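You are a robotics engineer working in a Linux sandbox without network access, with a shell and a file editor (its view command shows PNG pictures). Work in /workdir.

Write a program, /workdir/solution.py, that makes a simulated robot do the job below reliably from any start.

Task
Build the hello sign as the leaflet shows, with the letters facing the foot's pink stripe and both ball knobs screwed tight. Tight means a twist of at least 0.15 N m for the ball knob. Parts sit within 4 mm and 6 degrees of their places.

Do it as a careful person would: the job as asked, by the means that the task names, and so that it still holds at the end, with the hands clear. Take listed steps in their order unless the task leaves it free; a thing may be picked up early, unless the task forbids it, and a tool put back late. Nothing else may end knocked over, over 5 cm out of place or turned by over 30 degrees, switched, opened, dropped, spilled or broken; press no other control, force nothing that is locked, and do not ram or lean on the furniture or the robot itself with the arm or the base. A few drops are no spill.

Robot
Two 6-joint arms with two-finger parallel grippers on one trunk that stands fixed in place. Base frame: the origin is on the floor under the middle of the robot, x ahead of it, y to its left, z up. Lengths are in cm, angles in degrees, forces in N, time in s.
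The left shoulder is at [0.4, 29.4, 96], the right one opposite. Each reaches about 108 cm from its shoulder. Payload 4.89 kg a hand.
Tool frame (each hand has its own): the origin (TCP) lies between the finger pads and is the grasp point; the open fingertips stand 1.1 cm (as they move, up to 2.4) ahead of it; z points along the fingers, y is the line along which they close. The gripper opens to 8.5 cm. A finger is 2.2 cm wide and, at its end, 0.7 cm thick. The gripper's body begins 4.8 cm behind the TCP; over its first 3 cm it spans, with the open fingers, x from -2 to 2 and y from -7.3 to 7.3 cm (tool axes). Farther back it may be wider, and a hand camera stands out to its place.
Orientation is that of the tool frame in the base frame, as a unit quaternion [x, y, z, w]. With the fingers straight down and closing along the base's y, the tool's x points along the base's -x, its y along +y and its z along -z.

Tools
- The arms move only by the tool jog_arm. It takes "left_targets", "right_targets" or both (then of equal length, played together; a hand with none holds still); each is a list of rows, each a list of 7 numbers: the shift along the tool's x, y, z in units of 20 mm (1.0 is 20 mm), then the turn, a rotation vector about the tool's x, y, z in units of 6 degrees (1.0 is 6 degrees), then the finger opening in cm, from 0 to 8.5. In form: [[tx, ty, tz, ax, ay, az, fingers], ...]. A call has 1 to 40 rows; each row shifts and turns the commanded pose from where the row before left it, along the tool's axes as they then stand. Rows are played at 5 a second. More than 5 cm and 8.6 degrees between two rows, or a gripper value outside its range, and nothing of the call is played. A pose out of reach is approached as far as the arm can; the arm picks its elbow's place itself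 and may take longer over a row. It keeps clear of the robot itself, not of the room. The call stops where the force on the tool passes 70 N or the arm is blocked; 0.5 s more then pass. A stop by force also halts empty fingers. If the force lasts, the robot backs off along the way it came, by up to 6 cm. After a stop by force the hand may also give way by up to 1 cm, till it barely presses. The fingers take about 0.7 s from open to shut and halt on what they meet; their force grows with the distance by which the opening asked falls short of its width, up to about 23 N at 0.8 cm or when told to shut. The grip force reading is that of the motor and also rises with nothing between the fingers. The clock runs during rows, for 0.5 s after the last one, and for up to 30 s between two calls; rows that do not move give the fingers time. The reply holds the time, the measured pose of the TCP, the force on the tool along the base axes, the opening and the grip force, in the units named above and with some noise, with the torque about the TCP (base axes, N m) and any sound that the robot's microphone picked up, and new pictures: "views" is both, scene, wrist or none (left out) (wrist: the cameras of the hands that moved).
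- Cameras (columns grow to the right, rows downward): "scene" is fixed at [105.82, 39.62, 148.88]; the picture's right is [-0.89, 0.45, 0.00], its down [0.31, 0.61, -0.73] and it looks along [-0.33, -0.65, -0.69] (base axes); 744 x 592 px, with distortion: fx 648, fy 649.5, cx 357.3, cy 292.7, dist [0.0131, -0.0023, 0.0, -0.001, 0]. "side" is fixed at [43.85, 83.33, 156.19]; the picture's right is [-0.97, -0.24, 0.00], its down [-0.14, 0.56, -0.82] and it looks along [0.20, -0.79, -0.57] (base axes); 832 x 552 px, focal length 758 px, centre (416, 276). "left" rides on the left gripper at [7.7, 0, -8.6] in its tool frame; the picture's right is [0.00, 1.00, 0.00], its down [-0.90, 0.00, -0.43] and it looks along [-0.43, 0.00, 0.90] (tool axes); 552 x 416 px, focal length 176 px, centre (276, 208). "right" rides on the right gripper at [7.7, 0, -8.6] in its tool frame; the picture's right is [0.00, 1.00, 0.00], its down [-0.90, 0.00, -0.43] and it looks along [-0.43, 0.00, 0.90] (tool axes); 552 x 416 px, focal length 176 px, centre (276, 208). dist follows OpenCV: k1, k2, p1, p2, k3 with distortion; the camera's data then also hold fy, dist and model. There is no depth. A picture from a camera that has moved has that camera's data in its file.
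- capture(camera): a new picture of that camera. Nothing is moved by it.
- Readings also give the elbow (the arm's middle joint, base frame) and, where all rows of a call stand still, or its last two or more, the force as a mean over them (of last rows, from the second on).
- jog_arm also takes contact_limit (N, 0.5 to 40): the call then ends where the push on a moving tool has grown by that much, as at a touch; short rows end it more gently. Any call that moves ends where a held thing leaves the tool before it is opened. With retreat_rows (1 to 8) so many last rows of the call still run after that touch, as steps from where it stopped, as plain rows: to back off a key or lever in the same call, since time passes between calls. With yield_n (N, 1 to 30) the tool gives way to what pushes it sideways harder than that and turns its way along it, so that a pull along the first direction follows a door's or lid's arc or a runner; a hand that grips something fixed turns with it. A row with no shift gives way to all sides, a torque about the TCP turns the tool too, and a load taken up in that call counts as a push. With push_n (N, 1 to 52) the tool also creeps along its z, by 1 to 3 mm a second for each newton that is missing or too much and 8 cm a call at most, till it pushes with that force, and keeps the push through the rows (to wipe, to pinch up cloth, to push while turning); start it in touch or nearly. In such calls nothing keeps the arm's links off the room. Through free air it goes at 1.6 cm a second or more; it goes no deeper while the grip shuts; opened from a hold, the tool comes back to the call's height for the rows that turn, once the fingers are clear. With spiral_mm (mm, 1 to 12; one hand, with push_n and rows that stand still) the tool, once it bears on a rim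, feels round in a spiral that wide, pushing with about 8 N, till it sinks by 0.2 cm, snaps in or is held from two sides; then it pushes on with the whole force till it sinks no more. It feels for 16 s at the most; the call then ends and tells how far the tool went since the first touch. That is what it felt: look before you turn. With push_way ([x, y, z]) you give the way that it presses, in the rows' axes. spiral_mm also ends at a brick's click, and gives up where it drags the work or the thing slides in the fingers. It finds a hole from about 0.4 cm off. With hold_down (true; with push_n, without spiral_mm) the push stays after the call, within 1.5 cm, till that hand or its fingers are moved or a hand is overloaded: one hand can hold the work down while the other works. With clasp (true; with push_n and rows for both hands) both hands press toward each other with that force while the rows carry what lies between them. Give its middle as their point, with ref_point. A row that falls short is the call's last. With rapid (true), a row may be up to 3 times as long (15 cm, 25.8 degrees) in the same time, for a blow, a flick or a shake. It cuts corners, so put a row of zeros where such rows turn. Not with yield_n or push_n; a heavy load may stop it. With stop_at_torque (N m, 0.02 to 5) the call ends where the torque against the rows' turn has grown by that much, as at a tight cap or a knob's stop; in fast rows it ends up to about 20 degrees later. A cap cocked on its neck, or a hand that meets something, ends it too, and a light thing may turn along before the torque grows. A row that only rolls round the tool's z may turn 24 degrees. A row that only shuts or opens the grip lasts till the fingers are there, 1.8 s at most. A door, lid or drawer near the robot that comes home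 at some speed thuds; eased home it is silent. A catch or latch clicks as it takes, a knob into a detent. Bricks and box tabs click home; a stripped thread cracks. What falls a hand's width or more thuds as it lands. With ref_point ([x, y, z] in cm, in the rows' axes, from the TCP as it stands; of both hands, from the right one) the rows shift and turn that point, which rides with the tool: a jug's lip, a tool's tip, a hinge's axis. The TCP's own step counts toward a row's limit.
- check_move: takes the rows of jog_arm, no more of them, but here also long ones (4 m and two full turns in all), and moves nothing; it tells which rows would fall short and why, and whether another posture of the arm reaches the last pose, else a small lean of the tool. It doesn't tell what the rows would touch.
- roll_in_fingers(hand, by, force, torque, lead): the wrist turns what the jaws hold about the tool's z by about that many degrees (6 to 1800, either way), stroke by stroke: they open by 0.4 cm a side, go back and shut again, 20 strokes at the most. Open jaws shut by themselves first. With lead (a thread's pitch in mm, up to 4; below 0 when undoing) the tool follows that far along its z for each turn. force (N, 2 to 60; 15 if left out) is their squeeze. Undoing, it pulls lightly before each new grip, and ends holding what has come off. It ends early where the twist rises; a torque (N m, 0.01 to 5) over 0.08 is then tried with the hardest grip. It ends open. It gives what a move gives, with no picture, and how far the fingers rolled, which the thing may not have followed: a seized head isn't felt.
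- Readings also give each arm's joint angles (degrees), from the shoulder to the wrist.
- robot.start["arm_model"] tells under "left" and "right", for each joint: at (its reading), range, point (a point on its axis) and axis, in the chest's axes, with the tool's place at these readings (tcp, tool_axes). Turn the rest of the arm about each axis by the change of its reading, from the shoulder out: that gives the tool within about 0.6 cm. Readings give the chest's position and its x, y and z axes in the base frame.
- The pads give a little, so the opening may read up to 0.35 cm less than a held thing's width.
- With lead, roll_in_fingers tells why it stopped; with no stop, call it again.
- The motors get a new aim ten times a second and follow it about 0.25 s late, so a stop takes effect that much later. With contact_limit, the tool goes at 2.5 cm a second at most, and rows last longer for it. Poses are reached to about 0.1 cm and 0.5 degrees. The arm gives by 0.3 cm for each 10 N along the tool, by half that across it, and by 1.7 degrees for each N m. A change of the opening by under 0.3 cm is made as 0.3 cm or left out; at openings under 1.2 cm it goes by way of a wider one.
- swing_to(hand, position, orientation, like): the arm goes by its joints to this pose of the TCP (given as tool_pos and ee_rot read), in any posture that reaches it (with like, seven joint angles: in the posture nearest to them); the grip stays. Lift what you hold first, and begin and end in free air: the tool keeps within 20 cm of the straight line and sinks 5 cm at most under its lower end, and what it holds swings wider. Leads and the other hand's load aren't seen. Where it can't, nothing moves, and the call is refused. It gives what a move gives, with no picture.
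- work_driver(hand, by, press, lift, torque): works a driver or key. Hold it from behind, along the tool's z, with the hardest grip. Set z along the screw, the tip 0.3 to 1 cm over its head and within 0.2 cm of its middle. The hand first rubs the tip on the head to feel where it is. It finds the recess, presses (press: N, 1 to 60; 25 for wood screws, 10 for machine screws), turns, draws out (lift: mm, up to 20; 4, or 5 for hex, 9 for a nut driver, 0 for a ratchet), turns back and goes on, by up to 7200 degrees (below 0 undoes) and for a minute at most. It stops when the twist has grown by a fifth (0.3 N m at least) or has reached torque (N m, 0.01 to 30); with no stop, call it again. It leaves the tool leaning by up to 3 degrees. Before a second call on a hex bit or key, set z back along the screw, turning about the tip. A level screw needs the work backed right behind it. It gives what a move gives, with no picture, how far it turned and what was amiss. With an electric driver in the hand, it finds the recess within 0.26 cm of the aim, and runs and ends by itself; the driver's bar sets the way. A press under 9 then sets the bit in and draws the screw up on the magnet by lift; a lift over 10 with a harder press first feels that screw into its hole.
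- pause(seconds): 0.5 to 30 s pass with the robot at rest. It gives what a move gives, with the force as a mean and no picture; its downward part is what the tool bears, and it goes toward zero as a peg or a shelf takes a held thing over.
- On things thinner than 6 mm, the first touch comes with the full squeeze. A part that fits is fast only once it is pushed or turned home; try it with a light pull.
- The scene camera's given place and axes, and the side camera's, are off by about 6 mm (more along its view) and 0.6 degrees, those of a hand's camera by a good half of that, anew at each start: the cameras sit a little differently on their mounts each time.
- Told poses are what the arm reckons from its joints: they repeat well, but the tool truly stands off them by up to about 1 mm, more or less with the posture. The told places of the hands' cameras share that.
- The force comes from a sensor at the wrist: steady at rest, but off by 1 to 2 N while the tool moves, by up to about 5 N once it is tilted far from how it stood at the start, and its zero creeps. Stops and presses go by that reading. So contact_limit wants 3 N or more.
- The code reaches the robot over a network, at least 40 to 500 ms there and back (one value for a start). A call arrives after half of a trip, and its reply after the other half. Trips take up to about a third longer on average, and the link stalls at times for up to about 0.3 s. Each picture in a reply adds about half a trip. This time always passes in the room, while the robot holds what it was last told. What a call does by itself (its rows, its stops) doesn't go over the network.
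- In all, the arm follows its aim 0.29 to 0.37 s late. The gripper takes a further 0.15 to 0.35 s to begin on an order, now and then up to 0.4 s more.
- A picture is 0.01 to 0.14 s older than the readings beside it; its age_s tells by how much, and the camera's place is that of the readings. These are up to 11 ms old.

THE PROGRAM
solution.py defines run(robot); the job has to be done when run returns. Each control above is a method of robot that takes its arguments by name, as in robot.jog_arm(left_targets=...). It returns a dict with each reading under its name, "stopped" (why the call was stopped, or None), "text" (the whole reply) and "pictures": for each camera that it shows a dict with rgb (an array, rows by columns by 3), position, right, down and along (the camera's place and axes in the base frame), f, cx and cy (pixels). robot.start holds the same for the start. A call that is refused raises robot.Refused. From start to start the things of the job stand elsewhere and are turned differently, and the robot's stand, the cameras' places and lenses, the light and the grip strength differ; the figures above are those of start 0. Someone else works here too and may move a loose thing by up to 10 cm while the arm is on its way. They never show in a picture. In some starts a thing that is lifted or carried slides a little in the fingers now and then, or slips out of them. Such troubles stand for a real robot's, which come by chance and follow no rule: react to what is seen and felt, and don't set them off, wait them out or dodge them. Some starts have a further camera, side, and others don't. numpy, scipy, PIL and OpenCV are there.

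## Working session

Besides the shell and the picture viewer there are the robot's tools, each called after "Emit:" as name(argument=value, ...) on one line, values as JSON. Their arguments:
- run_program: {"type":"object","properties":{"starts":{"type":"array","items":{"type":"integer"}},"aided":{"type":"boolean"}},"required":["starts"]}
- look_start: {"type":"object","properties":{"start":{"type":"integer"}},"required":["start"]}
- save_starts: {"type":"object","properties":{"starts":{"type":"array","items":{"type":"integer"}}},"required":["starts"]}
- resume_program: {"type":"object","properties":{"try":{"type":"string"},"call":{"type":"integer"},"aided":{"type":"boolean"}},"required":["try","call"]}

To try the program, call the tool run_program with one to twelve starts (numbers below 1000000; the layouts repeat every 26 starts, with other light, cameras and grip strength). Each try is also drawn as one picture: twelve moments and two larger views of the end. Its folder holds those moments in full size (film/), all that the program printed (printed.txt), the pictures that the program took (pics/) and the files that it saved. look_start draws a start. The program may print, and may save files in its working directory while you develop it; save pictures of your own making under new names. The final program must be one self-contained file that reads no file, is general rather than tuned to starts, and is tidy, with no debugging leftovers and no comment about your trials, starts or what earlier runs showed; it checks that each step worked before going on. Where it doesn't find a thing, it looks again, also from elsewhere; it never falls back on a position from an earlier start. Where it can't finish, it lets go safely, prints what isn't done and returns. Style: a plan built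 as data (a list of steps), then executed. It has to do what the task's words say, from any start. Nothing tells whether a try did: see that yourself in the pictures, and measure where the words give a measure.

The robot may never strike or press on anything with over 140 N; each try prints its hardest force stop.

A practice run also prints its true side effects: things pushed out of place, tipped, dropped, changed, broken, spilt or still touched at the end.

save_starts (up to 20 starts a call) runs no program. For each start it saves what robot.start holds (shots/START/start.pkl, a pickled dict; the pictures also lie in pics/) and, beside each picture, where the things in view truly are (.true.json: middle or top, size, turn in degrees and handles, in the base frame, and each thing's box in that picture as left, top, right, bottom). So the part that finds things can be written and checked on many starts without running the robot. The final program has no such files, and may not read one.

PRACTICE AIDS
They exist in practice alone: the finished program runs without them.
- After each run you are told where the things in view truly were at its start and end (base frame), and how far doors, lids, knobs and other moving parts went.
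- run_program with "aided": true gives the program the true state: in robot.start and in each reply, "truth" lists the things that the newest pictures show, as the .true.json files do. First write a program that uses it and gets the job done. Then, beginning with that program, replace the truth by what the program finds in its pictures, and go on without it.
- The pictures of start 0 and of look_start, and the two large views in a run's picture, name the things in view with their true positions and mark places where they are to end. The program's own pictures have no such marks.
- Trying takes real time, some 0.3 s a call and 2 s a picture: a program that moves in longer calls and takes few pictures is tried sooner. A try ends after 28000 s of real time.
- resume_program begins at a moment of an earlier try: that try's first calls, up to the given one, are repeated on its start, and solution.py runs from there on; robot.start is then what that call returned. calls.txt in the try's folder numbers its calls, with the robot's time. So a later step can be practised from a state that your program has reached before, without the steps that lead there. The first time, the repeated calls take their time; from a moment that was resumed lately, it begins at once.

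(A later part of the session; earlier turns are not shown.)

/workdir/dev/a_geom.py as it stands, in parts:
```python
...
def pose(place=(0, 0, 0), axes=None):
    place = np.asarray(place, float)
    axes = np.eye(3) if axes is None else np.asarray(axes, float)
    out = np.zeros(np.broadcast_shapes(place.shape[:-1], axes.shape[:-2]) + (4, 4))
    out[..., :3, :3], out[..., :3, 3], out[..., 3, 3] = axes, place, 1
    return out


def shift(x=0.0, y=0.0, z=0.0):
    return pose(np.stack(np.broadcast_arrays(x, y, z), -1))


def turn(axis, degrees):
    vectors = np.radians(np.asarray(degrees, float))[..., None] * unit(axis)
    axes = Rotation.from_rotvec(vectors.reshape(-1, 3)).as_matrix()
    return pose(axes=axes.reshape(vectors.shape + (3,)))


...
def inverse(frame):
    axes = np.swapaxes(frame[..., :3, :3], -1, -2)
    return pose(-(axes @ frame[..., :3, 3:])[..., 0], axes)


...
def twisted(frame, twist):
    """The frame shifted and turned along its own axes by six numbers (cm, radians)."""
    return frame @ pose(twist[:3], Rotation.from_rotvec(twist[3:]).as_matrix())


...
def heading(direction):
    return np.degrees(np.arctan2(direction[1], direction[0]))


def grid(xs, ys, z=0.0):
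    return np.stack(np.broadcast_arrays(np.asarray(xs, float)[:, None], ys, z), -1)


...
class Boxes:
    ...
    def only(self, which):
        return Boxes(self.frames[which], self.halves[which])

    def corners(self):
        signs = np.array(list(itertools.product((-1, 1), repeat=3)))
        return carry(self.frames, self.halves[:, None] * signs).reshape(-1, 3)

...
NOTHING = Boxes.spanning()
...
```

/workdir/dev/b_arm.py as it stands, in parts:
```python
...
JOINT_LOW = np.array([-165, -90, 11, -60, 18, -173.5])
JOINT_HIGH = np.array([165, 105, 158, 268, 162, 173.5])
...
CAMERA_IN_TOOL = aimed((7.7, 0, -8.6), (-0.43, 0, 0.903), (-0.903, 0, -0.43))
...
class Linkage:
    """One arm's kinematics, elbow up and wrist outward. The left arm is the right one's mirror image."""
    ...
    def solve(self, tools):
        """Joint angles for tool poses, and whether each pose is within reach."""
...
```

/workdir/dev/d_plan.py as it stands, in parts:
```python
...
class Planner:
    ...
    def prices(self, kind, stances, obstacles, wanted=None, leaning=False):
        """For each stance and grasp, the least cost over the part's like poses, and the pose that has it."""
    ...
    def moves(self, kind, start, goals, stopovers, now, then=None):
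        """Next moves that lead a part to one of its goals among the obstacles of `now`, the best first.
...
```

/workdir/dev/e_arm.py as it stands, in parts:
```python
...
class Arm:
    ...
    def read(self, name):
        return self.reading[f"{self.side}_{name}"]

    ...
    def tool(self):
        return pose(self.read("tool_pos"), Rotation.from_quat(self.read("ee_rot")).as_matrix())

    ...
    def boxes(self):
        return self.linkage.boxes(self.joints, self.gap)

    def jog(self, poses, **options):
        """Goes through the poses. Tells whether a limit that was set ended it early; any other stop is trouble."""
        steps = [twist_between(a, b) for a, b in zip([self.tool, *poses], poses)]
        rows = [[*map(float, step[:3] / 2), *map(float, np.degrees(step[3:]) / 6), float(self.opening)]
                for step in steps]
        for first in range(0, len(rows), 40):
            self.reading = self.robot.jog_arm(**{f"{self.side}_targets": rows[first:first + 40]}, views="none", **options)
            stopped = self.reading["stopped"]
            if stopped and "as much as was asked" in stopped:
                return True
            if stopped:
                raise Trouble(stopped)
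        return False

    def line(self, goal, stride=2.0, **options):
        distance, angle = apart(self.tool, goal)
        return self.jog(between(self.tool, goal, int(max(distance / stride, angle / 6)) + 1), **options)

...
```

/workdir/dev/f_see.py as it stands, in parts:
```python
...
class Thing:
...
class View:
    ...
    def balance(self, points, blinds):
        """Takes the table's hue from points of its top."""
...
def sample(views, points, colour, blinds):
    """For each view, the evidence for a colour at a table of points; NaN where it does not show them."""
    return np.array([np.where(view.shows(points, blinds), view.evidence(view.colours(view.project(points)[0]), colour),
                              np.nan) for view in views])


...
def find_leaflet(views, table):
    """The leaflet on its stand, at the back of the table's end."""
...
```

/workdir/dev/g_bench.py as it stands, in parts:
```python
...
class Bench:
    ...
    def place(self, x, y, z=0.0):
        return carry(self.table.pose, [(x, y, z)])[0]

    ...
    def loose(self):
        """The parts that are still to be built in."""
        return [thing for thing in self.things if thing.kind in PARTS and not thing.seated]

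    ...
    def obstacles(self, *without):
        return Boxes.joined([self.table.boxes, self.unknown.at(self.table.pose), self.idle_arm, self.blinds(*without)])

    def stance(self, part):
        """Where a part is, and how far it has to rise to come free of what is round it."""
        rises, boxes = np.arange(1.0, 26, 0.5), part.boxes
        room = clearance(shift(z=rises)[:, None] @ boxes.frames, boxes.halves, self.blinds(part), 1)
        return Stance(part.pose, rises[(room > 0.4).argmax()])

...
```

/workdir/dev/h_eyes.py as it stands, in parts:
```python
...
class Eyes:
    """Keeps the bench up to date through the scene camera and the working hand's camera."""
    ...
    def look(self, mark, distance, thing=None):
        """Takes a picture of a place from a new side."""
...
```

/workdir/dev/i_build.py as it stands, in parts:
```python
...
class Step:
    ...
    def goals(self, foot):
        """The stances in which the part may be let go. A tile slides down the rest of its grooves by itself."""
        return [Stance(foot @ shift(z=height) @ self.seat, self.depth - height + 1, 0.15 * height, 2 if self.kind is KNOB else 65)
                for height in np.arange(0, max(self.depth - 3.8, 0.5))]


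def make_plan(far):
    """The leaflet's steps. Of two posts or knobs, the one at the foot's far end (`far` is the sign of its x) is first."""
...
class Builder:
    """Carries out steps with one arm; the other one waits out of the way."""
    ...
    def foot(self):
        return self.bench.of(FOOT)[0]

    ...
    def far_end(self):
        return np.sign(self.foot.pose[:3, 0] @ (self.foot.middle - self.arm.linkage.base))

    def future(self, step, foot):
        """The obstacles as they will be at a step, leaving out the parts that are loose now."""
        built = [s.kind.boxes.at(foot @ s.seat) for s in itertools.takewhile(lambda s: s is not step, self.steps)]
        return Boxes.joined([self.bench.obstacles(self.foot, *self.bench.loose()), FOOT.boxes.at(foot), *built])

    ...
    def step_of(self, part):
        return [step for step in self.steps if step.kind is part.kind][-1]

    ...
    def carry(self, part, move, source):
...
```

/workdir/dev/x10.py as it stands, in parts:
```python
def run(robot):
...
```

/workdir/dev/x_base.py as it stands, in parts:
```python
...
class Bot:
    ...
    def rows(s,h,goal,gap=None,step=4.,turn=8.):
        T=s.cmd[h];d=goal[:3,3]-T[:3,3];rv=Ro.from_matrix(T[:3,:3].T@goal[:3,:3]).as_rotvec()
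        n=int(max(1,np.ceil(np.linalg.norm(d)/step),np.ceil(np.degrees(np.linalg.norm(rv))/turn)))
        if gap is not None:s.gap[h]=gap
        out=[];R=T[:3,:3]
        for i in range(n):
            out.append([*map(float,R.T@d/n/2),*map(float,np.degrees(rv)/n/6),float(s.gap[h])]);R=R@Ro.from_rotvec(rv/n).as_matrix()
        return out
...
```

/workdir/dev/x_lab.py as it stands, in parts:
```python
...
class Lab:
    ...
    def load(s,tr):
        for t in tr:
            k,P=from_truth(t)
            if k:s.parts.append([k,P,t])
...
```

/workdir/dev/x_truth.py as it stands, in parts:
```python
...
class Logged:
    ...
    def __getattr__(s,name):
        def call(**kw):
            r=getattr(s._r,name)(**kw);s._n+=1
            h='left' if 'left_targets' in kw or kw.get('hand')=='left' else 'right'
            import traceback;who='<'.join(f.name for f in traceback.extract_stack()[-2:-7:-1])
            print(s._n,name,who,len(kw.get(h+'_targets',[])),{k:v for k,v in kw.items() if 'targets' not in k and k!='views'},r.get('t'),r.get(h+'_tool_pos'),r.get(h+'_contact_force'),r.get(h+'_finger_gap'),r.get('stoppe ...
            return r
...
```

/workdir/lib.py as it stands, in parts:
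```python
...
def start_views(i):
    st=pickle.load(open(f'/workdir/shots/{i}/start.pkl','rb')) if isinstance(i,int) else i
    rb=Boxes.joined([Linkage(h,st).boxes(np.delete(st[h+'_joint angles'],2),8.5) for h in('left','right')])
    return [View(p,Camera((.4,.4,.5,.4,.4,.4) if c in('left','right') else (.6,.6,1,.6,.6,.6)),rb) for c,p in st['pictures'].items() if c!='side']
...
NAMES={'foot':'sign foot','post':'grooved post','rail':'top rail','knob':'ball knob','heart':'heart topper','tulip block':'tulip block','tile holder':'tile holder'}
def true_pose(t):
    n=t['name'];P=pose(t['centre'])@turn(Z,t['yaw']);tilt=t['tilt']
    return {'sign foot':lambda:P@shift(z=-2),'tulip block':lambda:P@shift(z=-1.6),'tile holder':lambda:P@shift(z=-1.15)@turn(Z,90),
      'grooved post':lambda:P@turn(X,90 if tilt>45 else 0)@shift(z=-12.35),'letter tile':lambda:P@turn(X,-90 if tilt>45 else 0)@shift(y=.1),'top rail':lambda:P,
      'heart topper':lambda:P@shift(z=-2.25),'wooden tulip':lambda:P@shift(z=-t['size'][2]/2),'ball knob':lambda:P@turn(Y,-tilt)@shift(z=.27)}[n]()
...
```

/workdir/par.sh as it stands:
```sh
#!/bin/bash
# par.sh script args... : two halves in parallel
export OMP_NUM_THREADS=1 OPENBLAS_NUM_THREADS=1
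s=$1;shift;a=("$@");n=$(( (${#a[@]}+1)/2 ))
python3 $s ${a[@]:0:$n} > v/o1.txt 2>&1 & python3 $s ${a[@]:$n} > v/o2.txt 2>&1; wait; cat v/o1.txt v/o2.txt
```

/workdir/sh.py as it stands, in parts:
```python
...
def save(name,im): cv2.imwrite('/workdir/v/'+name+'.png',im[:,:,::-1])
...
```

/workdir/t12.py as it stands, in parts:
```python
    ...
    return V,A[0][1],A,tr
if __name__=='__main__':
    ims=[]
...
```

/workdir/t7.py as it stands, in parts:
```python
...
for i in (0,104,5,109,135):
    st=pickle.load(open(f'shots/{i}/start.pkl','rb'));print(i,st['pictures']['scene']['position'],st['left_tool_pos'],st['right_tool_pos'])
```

View /workdir/start0/pics/000_scene.png

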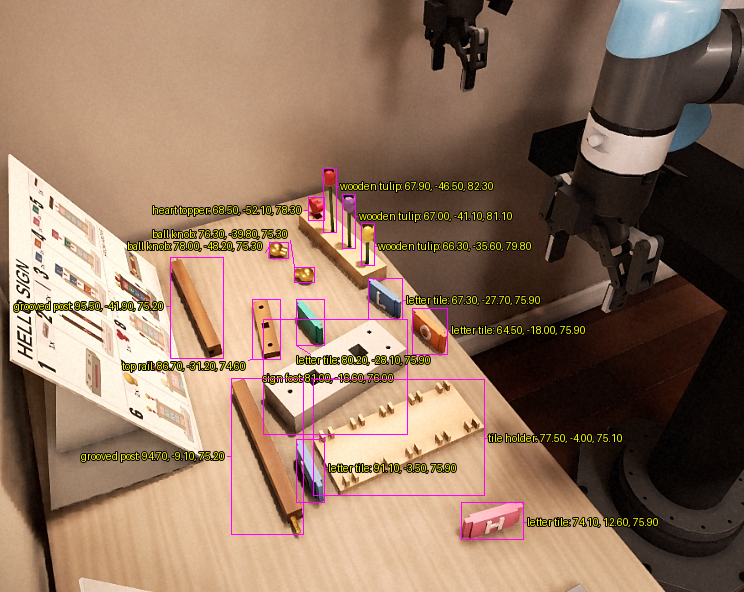

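```bash
cd /workdir && cat > t20.py <<'EOF'
exec(open('lib.py').read())
T=pickle.load(open('v/layouts_truth.pkl','rb'));R=pickle.load(open('v/rooms.pkl','rb'))
print(type(R), list(R.items())[:2] if isinstance(R,dict) else R[:2])
print(T[0][:3])
from collections import Counter
for i in range(26):print(i,dict(Counter(t['name'] for t in T[i])))
EOF
python3 t20.py | cut -c1-420
```

```text
<class 'dict'> [(0, array([[  1.  ,   0.  ,   0.  ,  59.55],
       [ -0.  ,   1.  ,   0.  , -61.15],
       [ -0.  ,  -0.  ,   1.  ,  74.  ],
       [  0.  ,   0.  ,   0.  ,   1.  ]])), (1, array([[  1.  ,  -0.01,  -0.  ,  60.78],
       [  0.01,   1.  ,  -0.  , -63.57],
       [  0.  ,   0.  ,   1.  ,  73.98],
       [  0.  ,   0.  ,   0.  ,   1.  ]]))]
[{'name': 'ball knob', 'centre': [78.0, -48.2, 75.3], 'size': [2.7, 2.7, 3.2], 'yaw': 141.0, 'tilt': 75, 'foot_top_z': [73.6, 77.0]}, {'name': 'ball knob', 'centre': [76.3, -39.8, 75.3], 'size': [2.7, 2.7, 3.2], 'yaw': -51.0, 'tilt': 75, 'foot_top_z': [73.6, 77.0]}, {'name': 'grooved post', 'centre': [94.7, -9.1, 75.2], 'size': [2.0, 2.4, 24.7], 'yaw': 179.0, 'tilt': 90, 'foot_top_z': [74.0, 76.4]}]
0 {'ball knob': 2, 'grooved post': 2, 'heart topper': 1, 'letter tile': 5, 'sign foot': 1, 'top rail': 1, 'tulip block': 1, 'wooden tulip': 3, 'hexagon bead': 1, 'tile holder': 1, 'leaflet': 1}
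1 {'ball knob': 2, 'grooved post': 2, 'heart topper': 1, 'letter tile': 5, 'sign foot': 1, 'tile holder': 1, 'top rail': 1, 'wooden tulip': 3, 'tulip block': 1, 'leaflet': 1}
2 {'ball knob': 2, 'grooved post': 2, 'heart topper': 1, 'letter tile': 5, 'sign foot': 1, 'top rail': 1, 'tulip block': 1, 'wooden tulip': 3, 'tile holder': 1, 'leaflet': 1}
3 {'ball knob': 2, 'grooved post': 2, 'heart topper': 1, 'letter tile': 5, 'sign foot': 1, 'tile holder': 1, 'top rail': 1, 'wooden tulip': 3, 'tulip block': 1, 'leaflet': 1}
4 {'ball knob': 2, 'grooved post': 2, 'heart topper': 1, 'letter tile': 5, 'sign foot': 1, 'tile holder': 1, 'top rail': 1, 'wooden tulip': 3, 'tulip block': 1}
5 {'ball knob': 2, 'grooved post': 2, 'heart topper': 1, 'letter tile': 5, 'sign foot': 1, 'tile holder': 1, 'top rail': 1, 'wooden tulip': 3, 'tulip block': 1}
6 {'ball knob': 2, 'grooved post': 2, 'heart topper': 1, 'letter tile': 5, 'sign foot': 1, 'top rail': 1, 'tulip block': 1, 'wooden tulip': 3, 'tile holder': 1, 'leaflet': 1}
7 {'ball knob': 2, 'grooved post': 2, 'heart topper': 1, 'letter tile': 5, 'sign foot': 1, 'top rail': 1, 'tulip block': 1, 'wooden tulip': 3, 'hexagon bead': 1, 'tile holder': 1, 'leaflet': 1}
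8 {'ball knob': 2, 'grooved post': 2, 'heart topper': 1, 'letter tile': 5, 'sign foot': 1, 'top rail': 1, 'tulip block': 1, 'wooden tulip': 3, 'tile holder': 1, 'hexagon bead': 1, 'leaflet': 1}
9 {'ball knob': 2, 'grooved post': 2, 'heart topper': 1, 'letter tile': 5, 'sign foot': 1, 'top rail': 1, 'tulip block': 1, 'wooden tulip': 3, 'tile holder': 1, 'leaflet': 1}
10 {'ball knob': 2, 'grooved post': 2, 'heart topper': 1, 'letter tile': 5, 'sign foot': 1, 'top rail': 1, 'tulip block': 1, 'wooden tulip': 3, 'tile holder': 1}
11 {'ball knob': 2, 'grooved post': 2, 'heart topper': 1, 'letter tile': 5, 'sign foot': 1, 'top rail': 1, 'tulip block': 1, 'wooden tulip': 3, 'tile holder': 1, 'leaflet': 1}
12 {'ball knob': 2, 'grooved post': 2, 'heart topper': 1, 'letter tile': 5, 'sign foot': 1, 'tile holder': 1, 'top rail': 1, 'wooden tulip': 3, 'tulip block': 1}
13 {'ball knob': 2, 'grooved post': 2, 'heart topper': 1, 'letter tile': 5, 'sign foot': 1, 'tile holder': 1, 'top rail': 1, 'wooden tulip': 3, 'tulip block': 1}
14 {'ball knob': 2, 'grooved post': 2, 'heart topper': 1, 'letter tile': 5, 'sign foot': 1, 'top rail': 1, 'tulip block': 1, 'wooden tulip': 3, 'tile holder': 1}
15 {'ball knob': 2, 'grooved post': 2, 'heart topper': 1, 'hexagon bead': 1, 'letter tile': 5, 'sign foot': 1, 'top rail': 1, 'wooden tulip': 3, 'tulip block': 1}
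16 {'ball knob': 2, 'grooved post': 2, 'heart topper': 1, 'letter tile': 5, 'sign foot': 1, 'top rail': 1, 'tulip block': 1, 'wooden tulip': 3}
17 {'ball knob': 2, 'grooved post': 2, 'heart topper': 1, 'letter tile': 5, 'sign foot': 1, 'top rail': 1, 'tulip block': 1, 'wooden tulip': 3}
18 {'ball knob': 2, 'grooved post': 2, 'heart topper': 1, 'letter tile': 5, 'sign foot': 1, 'top rail': 1, 'tulip block': 1, 'wooden tulip': 3}
19 {'ball knob': 2, 'grooved post': 2, 'heart topper': 1, 'letter tile': 5, 'sign foot': 1, 'top rail': 1, 'tulip block': 1, 'wooden tulip': 3, 'hexagon bead': 1}
20 {'ball knob': 2, 'grooved post': 2, 'heart topper': 1, 'letter tile': 5, 'sign foot': 1, 'top rail': 1, 'tulip block': 1, 'wooden tulip': 3, 'tile holder': 1}
21 {'ball knob': 2, 'grooved post': 2, 'heart topper': 1, 'letter tile': 5, 'sign foot': 1, 'tile holder': 1, 'top rail': 1, 'wooden tulip': 3}
22 {'ball knob': 2, 'grooved post': 2, 'heart topper': 1, 'letter tile': 5, 'sign foot': 1, 'tile holder': 1, 'top rail': 1, 'wooden tulip': 3}
23 {'ball knob': 2, 'grooved post': 2, 'heart topper': 1, 'letter tile': 5, 'sign foot': 1, 'top rail': 1, 'tulip block': 1, 'wooden tulip': 3, 'tile holder': 1}
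24 {'ball knob': 2, 'grooved post': 2, 'heart topper': 1, 'letter tile': 5, 'sign foot': 1, 'tile holder': 1, 'top rail': 1, 'wooden tulip': 3}
25 {'ball knob': 2, 'grooved post': 2, 'heart topper': 1, 'letter tile': 5, 'sign foot': 1, 'top rail': 1, 'tulip block': 1, 'wooden tulip': 3, 'tile holder': 1}
```

```bash
cd /workdir && cat > t21.py <<'EOF'
exec(open('lib.py').read())
from scipy.optimize import linear_sum_assignment
T=pickle.load(open('v/layouts_truth.pkl','rb'));R=pickle.load(open('v/rooms.pkl','rb'))
W={}
for i in range(26):
    V=start_views(i);tb=R[i].copy();a=heading(tb[:3,0]);a=round(a/45)*45
    c=(turn(Z,-a)@tb)[:3,3]
    if a==0:
        c=np.array([min((55.5,60.5,65.5),key=lambda v:abs(v-c[0])),min((-58.4,-63.4,-68.4),key=lambda v:abs(v-c[1])),74])
    tb=turn(Z,a)@pose([c[0],c[1],74])
    for v in V:v.balance(carry(tb,grid(np.arange(2.,36),np.arange(4.,80))),NOTHING)
    out=[];tiles=[]
    for t in T[i]:
        n=t['name']
        if n in('leaflet','hexagon bead'):continue
        P=true_pose(t)
        if n=='letter tile':tiles.append(P);continue
        k={v:k for k,v in NAMES.items()}.get(n) or {15.4:'red tulip',12.9:'purple tulip',10.4:'yellow tulip'}[t['size'][2]]
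        out.append((k,P))
    ks=[TILE_H,TILE_E,TILE_L,TILE_L,TILE_O]
    M=np.array([[np.nan_to_num(np.nanmean(sample(V,carry(P,grid(np.linspace(-2.8,2.8,9),[-.3,.3],1.2)),k.look.colour,NOTHING))) for k in ks] for P in tiles])
    for a_,b_ in zip(*linear_sum_assignment(-M)):out.append((ks[b_].name,tiles[a_]))
    names=[n for n,_ in out]
    if 'tile holder' not in names:out.append(('tile holder',tb@shift(17,60)))
    if 'tulip block' not in names:
        d=dict(out);p=(d['heart'][:3,3]+d['yellow tulip'][:3,3])/2;out.append(('tulip block',pose([p[0],p[1],74])@turn(Z,heading(d['heart'][:3,3]-d['yellow tulip'][:3,3]))))
    lf=[t for t in T[i] if t['name']=='leaflet']
    if lf:L=pose([*lf[0]['centre'][:2],74])@turn(Z,lf[0]['yaw']+90)@shift(x=-9.2)
    else:L=find_leaflet(V,tb).pose
    l=inverse(tb)@L
    if not(37<l[0,3]<44 and 20<l[1,3]<37):L=tb@shift(40.5,28)
    out.append(('leaflet',L));W[i]=(tb,out)
    d=dict(out);f=lambda n:(inverse(tb)@d[n])[:2,3]
    print(i,a,c[:2],'leaf',l[:2,3],round(heading(l[:3,0])),'foot',f('foot'),round(heading((inverse(tb)@d['foot'])[:3,0])),'heart',f('heart'),'holder',f('tile holder'),'base foot',d['foot'][:2,3])
pickle.dump(W,open('v/worlds.pkl','wb'))
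EOF
python3 t21.py 2>&1 | grep -v -i warn | cut -c1-220
```

```text
0 0 [ 60.5 -63.4] leaf [40.54 30.3 ] -5 foot [20.5 46.8] 12 heart [ 8.  11.3] holder [17.  59.4] base foot [ 81.  -16.6]
1 0 [ 60.5 -63.4] leaf [39.95 25.94] 6 foot [21.5 36.6] -89 heart [14.2  5.6] holder [17.  59.4] base foot [ 82.  -26.8]
2 0 [ 55.5 -68.4] leaf [41.71 28.42] 3 foot [23.3 38.3] 56 heart [8.5 9.7] holder [16.7 55. ] base foot [ 78.8 -30.1]
3 0 [ 55.5 -68.4] leaf [41.2  23.64] 1 foot [19.3 34.8] -102 heart [8.5 9.7] holder [17.  59.4] base foot [ 74.8 -33.6]
4 0 [ 65.5 -58.4] leaf [42.84 32.35] 3 foot [23.2 42.5] -74 heart [7.3 5.2] holder [17.  59.4] base foot [ 88.7 -15.9]
5 45 [ 55.58 -50.32] leaf [39.53 24.33] 3 foot [20.93 35.33] -90 heart [5.52 6.48] holder [16.9  56.33] base foot [64.7 43.5]
6 0 [ 55.5 -63.4] leaf [41.6 25.2] 0 foot [23.3 38.8] -77 heart [8.5 9.7] holder [17.  59.4] base foot [ 78.8 -24.6]
7 0 [ 65.5 -68.4] leaf [38.61 25.72] -2 foot [23.4 40.6] 92 heart [8.2 8.9] holder [17.  59.4] base foot [ 88.9 -27.8]
8 0 [ 65.5 -58.4] leaf [41.6 22.8] 0 foot [14.1 45. ] 177 heart [10.   5.3] holder [17.  59.4] base foot [ 79.6 -13.4]
9 0 [ 55.5 -63.4] leaf [41.31 25.98] 2 foot [16.2 41.8] -131 heart [8.1 8. ] holder [17.  59.4] base foot [ 71.7 -21.6]
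10 0 [ 65.5 -63.4] leaf [42.48 15.89] -3 foot [19.6 30.9] -89 heart [4.6 8.2] holder [17.  59.4] base foot [ 85.1 -32.5]
11 0 [ 55.5 -68.4] leaf [41.7  34.34] 1 foot [21.  38.4] -90 heart [ 9.3 11.4] holder [19.5 62.2] base foot [ 76.5 -30. ]
12 0 [ 55.5 -58.4] leaf [40.59 24.33] 0 foot [13.  42.1] 46 heart [13.2  5. ] holder [17.  59.4] base foot [ 68.5 -16.3]
13 0 [ 55.5 -63.4] leaf [40.38 34.37] -1 foot [20.8 34. ] -73 heart [5.4 9. ] holder [17.  59.4] base foot [ 76.3 -29.4]
14 0 [ 65.5 -58.4] leaf [41.14 16.86] 0 foot [12.9 42. ] -3 heart [9.2 6.2] holder [17.  59.4] base foot [ 78.4 -16.4]
15 0 [ 55.5 -63.4] leaf [41.69 29.53] -2 foot [24. 41.] -107 heart [ 4.8 10.1] holder [17. 60.] base foot [ 79.5 -22.4]
16 0 [ 55.5 -58.4] leaf [39.62 18.37] 0 foot [20.7 42.6] -31 heart [10.6  7.4] holder [17. 60.] base foot [ 76.2 -15.8]
17 0 [ 55.5 -58.4] leaf [41.9  32.41] 5 foot [24.5 37.9] -112 heart [8.5 9.7] holder [17. 60.] base foot [ 80.  -20.5]
18 -45 [ 54.96 -48.5 ] leaf [40.12 28.84] -5 foot [21.34 34.86] -89 heart [ 6.21 12.65] holder [17. 60.] base foot [ 44.3 -63.6]
19 0 [ 55.5 -63.4] leaf [42.97 26.78] 1 foot [16.1 39.2] 29 heart [8.5 9.7] holder [17. 60.] base foot [ 71.6 -24.2]
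20 0 [ 60.5 -63.4] leaf [42.41 33.85] 1 foot [20.4 34.8] -92 heart [7.4 7.6] holder [17.  59.4] base foot [ 80.9 -28.6]
21 45 [ 60.98 -55.12] leaf [40.49 32.27] 2 foot [26.7  35.32] 95 heart [6.83 8.24] holder [20.4  58.02] base foot [76. 48.]
22 45 [ 55.79 -53.18] leaf [37.93 37.73] 1 foot [24.05 35.15] -87 heart [ 8.77 10.96] holder [16.69 59.19] base foot [69.2 43.7]
23 0 [ 60.5 -63.4] leaf [41.94 38.06] 4 foot [20.8 35.6] -88 heart [11.9 10.4] holder [17.  59.4] base foot [ 81.3 -27.8]
24 0 [ 65.5 -58.4] leaf [37.93 23.71] 1 foot [18.9 38.3] -92 heart [7.6 9.9] holder [17.  59.4] base foot [ 84.4 -20.1]
25 0 [ 55.5 -58.4] leaf [40.94 26.11] -1 foot [20.7 43. ] -83 heart [9.5 9.7] holder [17.  59.4] base foot [ 76.2 -15.4]
```

```bash
cd /workdir && cat > mock.py <<'EOF'
exec(open('lib.py').read())
import types,traceback,os
W=pickle.load(open('v/worlds.pkl','rb'))
KINDS={k.name:k for k in (*PARTS,FOOT,BLOCK,HOLDER,LEAFLET)}
VERB=int(os.environ.get('V',0))
class Refused(Exception):pass
class Fake:
    Refused=Refused
    def __init__(s,i):
        s.start=pickle.load(open(f'/workdir/shots/{i}/start.pkl','rb'));s.r=dict(s.start);s.calls=s.rows=s.pics=0;s.b=None;s.log=[]
        s.L={h:Linkage(h,s.start) for h in('left','right')}
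    def jog_arm(s,views=None,**kw):
        h='left' if 'left_targets' in kw else 'right';rows=kw[h+'_targets'];s.calls+=1;s.rows+=len(rows)
        T=pose(s.r[h+'_tool_pos'],Rotation.from_quat(s.r[h+'_ee_rot']).as_matrix());q0=np.delete(s.r[h+'_joint angles'],2)
        assert 1<=len(rows)<=40
        for r in rows:
            assert np.linalg.norm(r[:3])*2<=5 and np.linalg.norm(r[3:6])*6<=8.6,r
            T=twisted(T,np.r_[2*np.array(r[:3]),np.radians(6*np.array(r[3:6]))]);q,ok=s.L[h].solve(T)
            if np.abs(q-q0).max()>40:print('JUMP',q0,q)
            if not ok and (np.maximum(JOINT_LOW-q,q-JOINT_HIGH).max()>2):print('OUT',q)
            q0=q
        g=rows[-1][6]
        if g==0:g=s.b.mover.width or 0
        s.r=dict(s.r);s.r.update({h+'_tool_pos':T[:3,3],h+'_ee_rot':Rotation.from_matrix(T[:3,:3]).as_quat(),h+'_joint angles':np.insert(q,2,0),h+'_finger_gap':g,'stopped':None})
        return s.r
    def roll_in_fingers(s,**kw):
        s.r=dict(s.r,stopped='the twist at the wrist rose to the torque asked for');return s.r
def capture(e,name=None):
    e.arm.robot.pics+=1;v=types.SimpleNamespace(frame=e.arm.tool@CAMERA_IN_TOOL if name is None else pose((105,39,148)));e.views.append(v);return v
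Eyes.capture=capture
Eyes.refit=lambda *a,**k:True
def spot(e,t):t.sure=True;return True
Eyes.spot=spot
def survey(e):
    for p in SURVEY:e.look(e.bench.place(*p),FAR)
    e.bench.things=[Thing(KINDS[n],P,True) for n,P in W[e.arm.robot.i][1]];e.bench.unknown=NOTHING;e.arm.robot.world=e.bench
Eyes.survey=survey
_pick=Builder.pick_up
def pick(b,part,goals,then=None,keep_off=()):
    t=time.process_time();m=_pick(b,part,goals,then,keep_off)
    g=part.kind.grasps;sl=lambda P:round(np.degrees(np.arccos(-(P@g.tools[m.grasp])[2,2])))
    n=part.kind.name.replace('letter ','').replace(' tulip','')
    b.arm.robot.log.append(n+('' if m.last else '~' if then is None else '^'))
    if VERB:print(f'  {part.kind.name:14} last {m.last} aside {then is not None} cost {m.cost:.1f} w {g.widths[m.grasp]} slants {sl(m.source)} {sl(m.target)} wider {m.wider} to',(inverse(b.bench.table.pose)@m.target)[:3,3],f'{time.process_time()-t:.1f}s')
    return m
Builder.pick_up=pick
_init=Builder.__init__
def init(b,robot):robot.b=b;_init(b,robot)
Builder.__init__=init
if __name__=='__main__':
  for i in map(int,sys.argv[1:]):
    r=Fake(i);r.i=i;find_table=lambda v:Thing(TABLE,W[i][0]);t=time.process_time();err=''
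    try:run(r)
    except BaseException as e:err=repr(e)+(traceback.format_exc() if not isinstance(e,(Trouble,SystemExit)) else '')
    print(i,f'{time.process_time()-t:.0f}s calls {r.calls} rows {r.rows} pics {r.pics}',' '.join(r.log),err,flush=True)
EOF
V=1 OMP_NUM_THREADS=1 timeout 550 python3 mock.py 0
```

```text
  letter L       last False aside True cost 7.3 w 7.4 slants 15 15 wider 0.0 to [17.  70.   1.9] 0.3s
  post           last False aside False cost 10.9 w 2.0 slants 0 0 wider 0.0 to [31.  10.   1.2] 0.4s
  post           last True aside False cost 2.5 w 2.0 slants 45 45 wider 0.0 to [24.41 47.63  0.6 ] 0.4s
  post           last False aside False cost 13.4 w 2.0 slants 24 0 wider 0.5 to [31.  10.   1.2] 0.5s
  post           last True aside False cost 3.3 w 2.0 slants 45 45 wider 0.0 to [16.59 45.97  0.6 ] 1.1s
  letter O       last True aside False cost 1.7 w 1.4 slants 0 0 wider 0.0 to [20.5 46.8 16.9] 0.5s
  letter L       last True aside False cost 1.1 w 1.4 slants 0 0 wider 0.0 to [20.5 46.8 16.7] 0.6s
  letter L       last True aside False cost 0.7 w 1.4 slants 0 0 wider 0.0 to [20.5 46.8 16.5] 0.4s
  letter E       last False aside False cost 6.1 w 1.4 slants 0 0 wider 0.0 to [27.  18.   1.9] 0.4s
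  letter E       last True aside False cost 0.1 w 1.4 slants 0 0 wider 0.0 to [20.5 46.8 17.3] 0.4s
0 15s calls 198 rows 1427 pics 45 L^ post~ post post~ post O L L E~ E H ValueError('cannot convert float NaN to integer')Traceback (most recent call last):
  File "/workdir/mock.py", line 53, in <module>
    try:run(r)
        ~~~^^^
  File "i_build", line 293, in run
  File "i_build", line 205, in build_in
  File "i_build", line 272, in persist
  File "i_build", line 208, in seat
  File "i_build", line 140, in bring
  File "/workdir/mock.py", line 44, in pick
    if VERB:print(f'  {part.kind.name:14} last {m.last} aside {then is not None} cost {m.cost:.1f} w {g.widths[m.grasp]} slants {sl(m.source)} {sl(m.target)} wider {m.wider} to',(inverse(b.bench.table.pose)@m.target)[:3,3],f'{time.process_time()-t:.1f}s')
                                                                                                                                 ~~^^^^^^^^^^
  File "/workdir/mock.py", line 41, in <lambda>
    g=part.kind.grasps;sl=lambda P:round(np.degrees(np.arccos(-(P@g.tools[m.grasp])[2,2])))
                                   ~~~~~^^^^^^^^^^^^^^^^^^^^^^^^^^^^^^^^^^^^^^^^^^^^^^^^^^^
ValueError: cannot convert float NaN to integer
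/workdir/mock.py:41: RuntimeWarning: invalid value encountered in arccos
  g=part.kind.grasps;sl=lambda P:round(np.degrees(np.arccos(-(P@g.tools[m.grasp])[2,2])))
```

```bash
cd /workdir && sed -i 's/np.arccos(-(P@g.tools\[m.grasp\])\[2,2\])/np.arccos(min(1,-(P@g.tools[m.grasp])[2,2]))/' mock.py && V=1 OMP_NUM_THREADS=1 timeout 550 python3 mock.py 0 | tail -14; timeout 550 ./par.sh mock.py {1..25} | cut -c1-400
```

```text
  letter O       last True aside False cost 1.7 w 1.4 slants 0 0 wider 0.0 to [20.5 46.8 16.9] 0.5s
  letter L       last True aside False cost 1.1 w 1.4 slants 0 0 wider 0.0 to [20.5 46.8 16.7] 0.6s
  letter L       last True aside False cost 0.7 w 1.4 slants 0 0 wider 0.0 to [20.5 46.8 16.5] 0.4s
  letter E       last False aside False cost 6.1 w 1.4 slants 0 0 wider 0.0 to [27.  18.   1.9] 0.4s
  letter E       last True aside False cost 0.1 w 1.4 slants 0 0 wider 0.0 to [20.5 46.8 17.3] 0.4s
  letter H       last True aside False cost 0.0 w 1.4 slants 0 0 wider 0.0 to [20.5 46.8 21.1] 0.4s
  rail           last True aside False cost 1.8 w 2.6 slants 0 0 wider 0.0 to [20.5 46.8 23.7] 0.2s
  knob           last False aside False cost 8.3 w 2.7 slants 0 75 wider 0.0 to [ 9.  72.   1.9] 1.3s
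  knob           last True aside False cost 0.0 w 2.7 slants 0 0 wider 0.0 to [24.75 47.7  26.2 ] 0.5s
  knob           last False aside False cost 9.4 w 2.7 slants 14 75 wider 0.0 to [ 9.  72.   1.9] 1.9s
  knob           last True aside False cost 0.0 w 2.7 slants 0 0 wider 0.0 to [16.25 45.9  26.2 ] 0.5s
  red tulip      last False aside True cost 12.5 w 2.4 slants 60 26 wider 0.0 to [32.09  3.73  0.3 ] 2.2s
trouble: the hand cannot get at the purple tulip
0 34s calls 292 rows 2005 pics 67 L^ post~ post post~ post O L L E~ E H rail knob~ knob knob~ knob red^ SystemExit()
trouble: the hand cannot get at the post
1 6s calls 21 rows 290 pics 9  SystemExit()
trouble: the hand cannot get at the knob
2 2s calls 19 rows 213 pics 9  SystemExit()
trouble: the hand cannot get at the post
3 16s calls 31 rows 287 pics 10 L^ SystemExit()
trouble: the hand cannot get at the post
4 11s calls 36 rows 344 pics 12 foot SystemExit()
trouble: the hand cannot get at the knob
5 6s calls 19 rows 241 pics 9  SystemExit()
trouble: the hand cannot get at the post
6 11s calls 45 rows 374 pics 11 O^ L^ SystemExit()
trouble: the hand cannot get at the knob
7 3s calls 34 rows 334 pics 12 foot SystemExit()
trouble: the hand cannot get at the post
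8 7s calls 34 rows 300 pics 12 foot SystemExit()
trouble: the hand cannot get at the rail
9 6s calls 22 rows 231 pics 9  SystemExit()
trouble: the hand cannot get at the knob
10 2s calls 24 rows 268 pics 9  SystemExit()
trouble: the hand cannot get at the post
11 13s calls 34 rows 385 pics 10 knob^ SystemExit()
trouble: the hand cannot get at the knob
12 2s calls 22 rows 200 pics 9  SystemExit()
trouble: the hand cannot get at the post
13 5s calls 24 rows 293 pics 9  SystemExit()
trouble: the hand cannot get at the post
14 8s calls 32 rows 303 pics 12 foot SystemExit()
trouble: the hand cannot get at the post
15 12s calls 33 rows 297 pics 10 L^ SystemExit()
trouble: the hand cannot get at the knob
16 5s calls 21 rows 195 pics 9  SystemExit()
trouble: the hand cannot get at the letter O
17 7s calls 21 rows 194 pics 9  SystemExit()
trouble: the hand cannot get at the knob
18 3s calls 20 rows 289 pics 9  SystemExit()
trouble: the hand cannot get at the rail
19 10s calls 34 rows 324 pics 10 knob^ SystemExit()
trouble: the hand cannot get at the post
20 10s calls 33 rows 365 pics 10 L^ SystemExit()
21 32s calls 336 rows 2418 pics 77 knob^ knob^ post post~ post O L L E H rail knob knob~ knob red^ heart yellow red purple 
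22 49s calls 360 rows 2492 pics 83 knob^ post post~ post O L L E H red^ purple^ rail knob~ knob knob~ knob~ knob heart yellow red purple 
trouble: the hand cannot get at the post
23 11s calls 33 rows 288 pics 10 E^ SystemExit()
trouble: the hand cannot get at the knob
24 2s calls 20 rows 259 pics 9  SystemExit()
trouble: the hand cannot get at the rail
25 9s calls 19 rows 190 pics 9  SystemExit()
```

```bash
cd /workdir && cat > t22.py <<'EOF'
__name__='x'
exec(open('mock.py').read())
for i in map(int,sys.argv[1:]):
    r=Fake(i);r.i=i;find_table=lambda v:Thing(TABLE,W[i][0])
    b=Builder(r);b.survey();b.steps=make_plan(b.far_end());F=b.foot.pose
    print('layout',i,'reach',[int(np.isfinite(b.planner.prices(s.kind,s.goals(F),b.future(s,F))[0]).any(0).sum()) for s in b.steps])
    for p in b.bench.loose():
        s=b.step_of(p);now=b.future(s,F);st=b.bench.stance(p)
        tk=b.planner.prices(p.kind,[st],now,leaning=True)[0];tk2=b.planner.prices(p.kind,[st],b.bench.obstacles(p),leaning=True)[0]
        m=b.moves(p,s.goals(F),now)
        if not m:print('  ',p.kind.name,(inverse(W[i][0])@p.pose)[:3,3],p.middle,'rise',st.rise,'takes',np.isfinite(tk).sum(),np.isfinite(tk2).sum(),'moves',len(m))
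EOF
./par.sh t22.py 1 2 3 5 9 10 17 25
```

```text
layout 1 reach [32, 23, 6, 6, 6, 6, 6, 62, 2, 2, 10, 20, 12, 8]
   post [32.88 43.85  1.2 ] [93.58 -8.3  75.2 ] rise 1.0 takes 10 46 moves 0
   post [34.6  33.55  1.2 ] [ 95.1 -41.1  75.2] rise 1.0 takes 26 25 moves 0
   rail [25.8 11.5  0.6] [ 86.3 -51.9  74.6] rise 1.0 takes 0 0 moves 0
   letter L [41.66 54.72  1.9 ] [102.1  -8.6  75.9] rise 1.0 takes 0 0 moves 0
layout 2 reach [42, 45, 6, 6, 6, 6, 6, 66, 2, 2, 10, 20, 22, 10]
   knob [2.51 4.36 1.27] [ 58.01 -64.04  75.27] rise 1.0 takes 0 0 moves 0
   rail [18.5  5.1  0.6] [ 74.  -63.3  74.6] rise 1.0 takes 0 0 moves 0
layout 3 reach [41, 24, 6, 6, 6, 6, 6, 62, 2, 2, 10, 20, 18, 18]
   letter L [43.3  56.68  1.9 ] [ 98.9 -11.7  75.9] rise 1.0 takes 0 3 moves 0
layout 5 reach [63, 59, 6, 6, 6, 6, 6, 66, 2, 2, 10, 20, 22, 12]
   knob [12.45  1.41  1.37] [82.69 13.52 75.37] rise 1.0 takes 0 0 moves 0
layout 9 reach [42, 53, 6, 6, 6, 6, 6, 66, 2, 2, 10, 14, 13, 18]
   rail [20.2  7.7  0.6] [ 75.7 -55.7  74.6] rise 1.0 takes 0 0 moves 0
   letter L [40.85 57.59  1.9 ] [96.4 -5.9 75.9] rise 1.0 takes 0 8 moves 0
layout 10 reach [26, 21, 6, 6, 6, 6, 6, 58, 2, 2, 10, 20, 16, 4]
   knob [20.34  3.4   1.37] [ 85.84 -60.    75.37] rise 1.0 takes 0 0 moves 0
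   post [36.74 40.88  1.2 ] [103.02 -11.3   75.2 ] rise 1.0 takes 0 14 moves 0
   post [34.57 36.2   1.2 ] [101.83 -38.31  75.2 ] rise 1.0 takes 16 36 moves 0
   letter L [28.02 44.1   1.9 ] [ 93.5 -19.2  75.9] rise 1.0 takes 0 9 moves 0
layout 17 reach [42, 32, 6, 6, 6, 6, 6, 58, 2, 2, 10, 20, 10, 18]
   letter O [46.5 58.7  1.9] [102.    0.2  75.9] rise 1.0 takes 0 0 moves 0
   letter L [28.4 60.2  0.6] [83.9  1.8 74.7] rise 3.0 takes 0 0 moves 0
layout 25 reach [39, 28, 6, 6, 6, 6, 6, 64, 2, 2, 10, 20, 14, 14]
   rail [14.3  3.   0.6] [ 69.8 -55.4  74.6] rise 1.0 takes 0 0 moves 0
   letter L [42.27 50.41  1.9 ] [97.8 -7.9 75.9] rise 1.0 takes 0 5 moves 0
```

```bash
cd /workdir && cat > t23.py <<'EOF'
__name__='x'
exec(open('mock.py').read())
def plan_img(i,things=None,s=4):
    tb=W[i][0];im=np.full((70*s,100*s,3),235,np.uint8)
    px=lambda p:np.int32(np.stack([(90-p[:,1])*s,(64-p[:,0])*s],1))
    cv2.rectangle(im,tuple(px(np.array([[0,0,0]]))[0].tolist()),tuple(px(np.array([[62,90,0]]))[0].tolist()),(200,180,140),1)
    col={'white':(255,255,255),'pale':(225,210,160),'brown':(150,90,40),'gold':(220,180,0),'orange':(255,120,0),'pink':(255,100,180),'red':(230,0,0),'teal':(0,170,150),'blue':(70,110,255),'purple':(150,60,220)}
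    things=things or [Thing(KINDS[n],P) for n,P in W[i][1]]
    for t in sorted(things,key=lambda t:t.kind in PARTS):
        for k in range(len(t.boxes.frames)):
            h=cv2.convexHull(px(carry(inverse(tb),t.boxes.only([k]).corners())))
            cv2.fillConvexPoly(im,h,col[COLOURS[t.kind.look.colour]]);cv2.polylines(im,[h],True,(0,0,0),1)
        if t.kind is KNOB or t.kind.name.startswith('letter') or t.kind is FOOT:
            d=(0,0,-3) if t.kind is KNOB else (0,-6 if t.kind is FOOT else -2,0)
            p=px(carry(inverse(tb)@t.pose,[(0,0,0),d]));cv2.line(im,tuple(p[0].tolist()),tuple(p[1].tolist()),(255,0,255),1)
    cv2.putText(im,f'{i} {(inverse(tb)@[6,-42 if i not in(5,21,22) else 42,0,1])[:2].round()}',(2,14),0,.5,(0,0,0),1)
    return im
if len(sys.argv)>1:sh.save('plans',sh.grid([plan_img(int(i)) for i in sys.argv[1:]],4))
EOF
python3 t23.py 1 2 3 4 5 7 8 9 10 12 16 17 18 19 24 25
```

```text
(no output)
```

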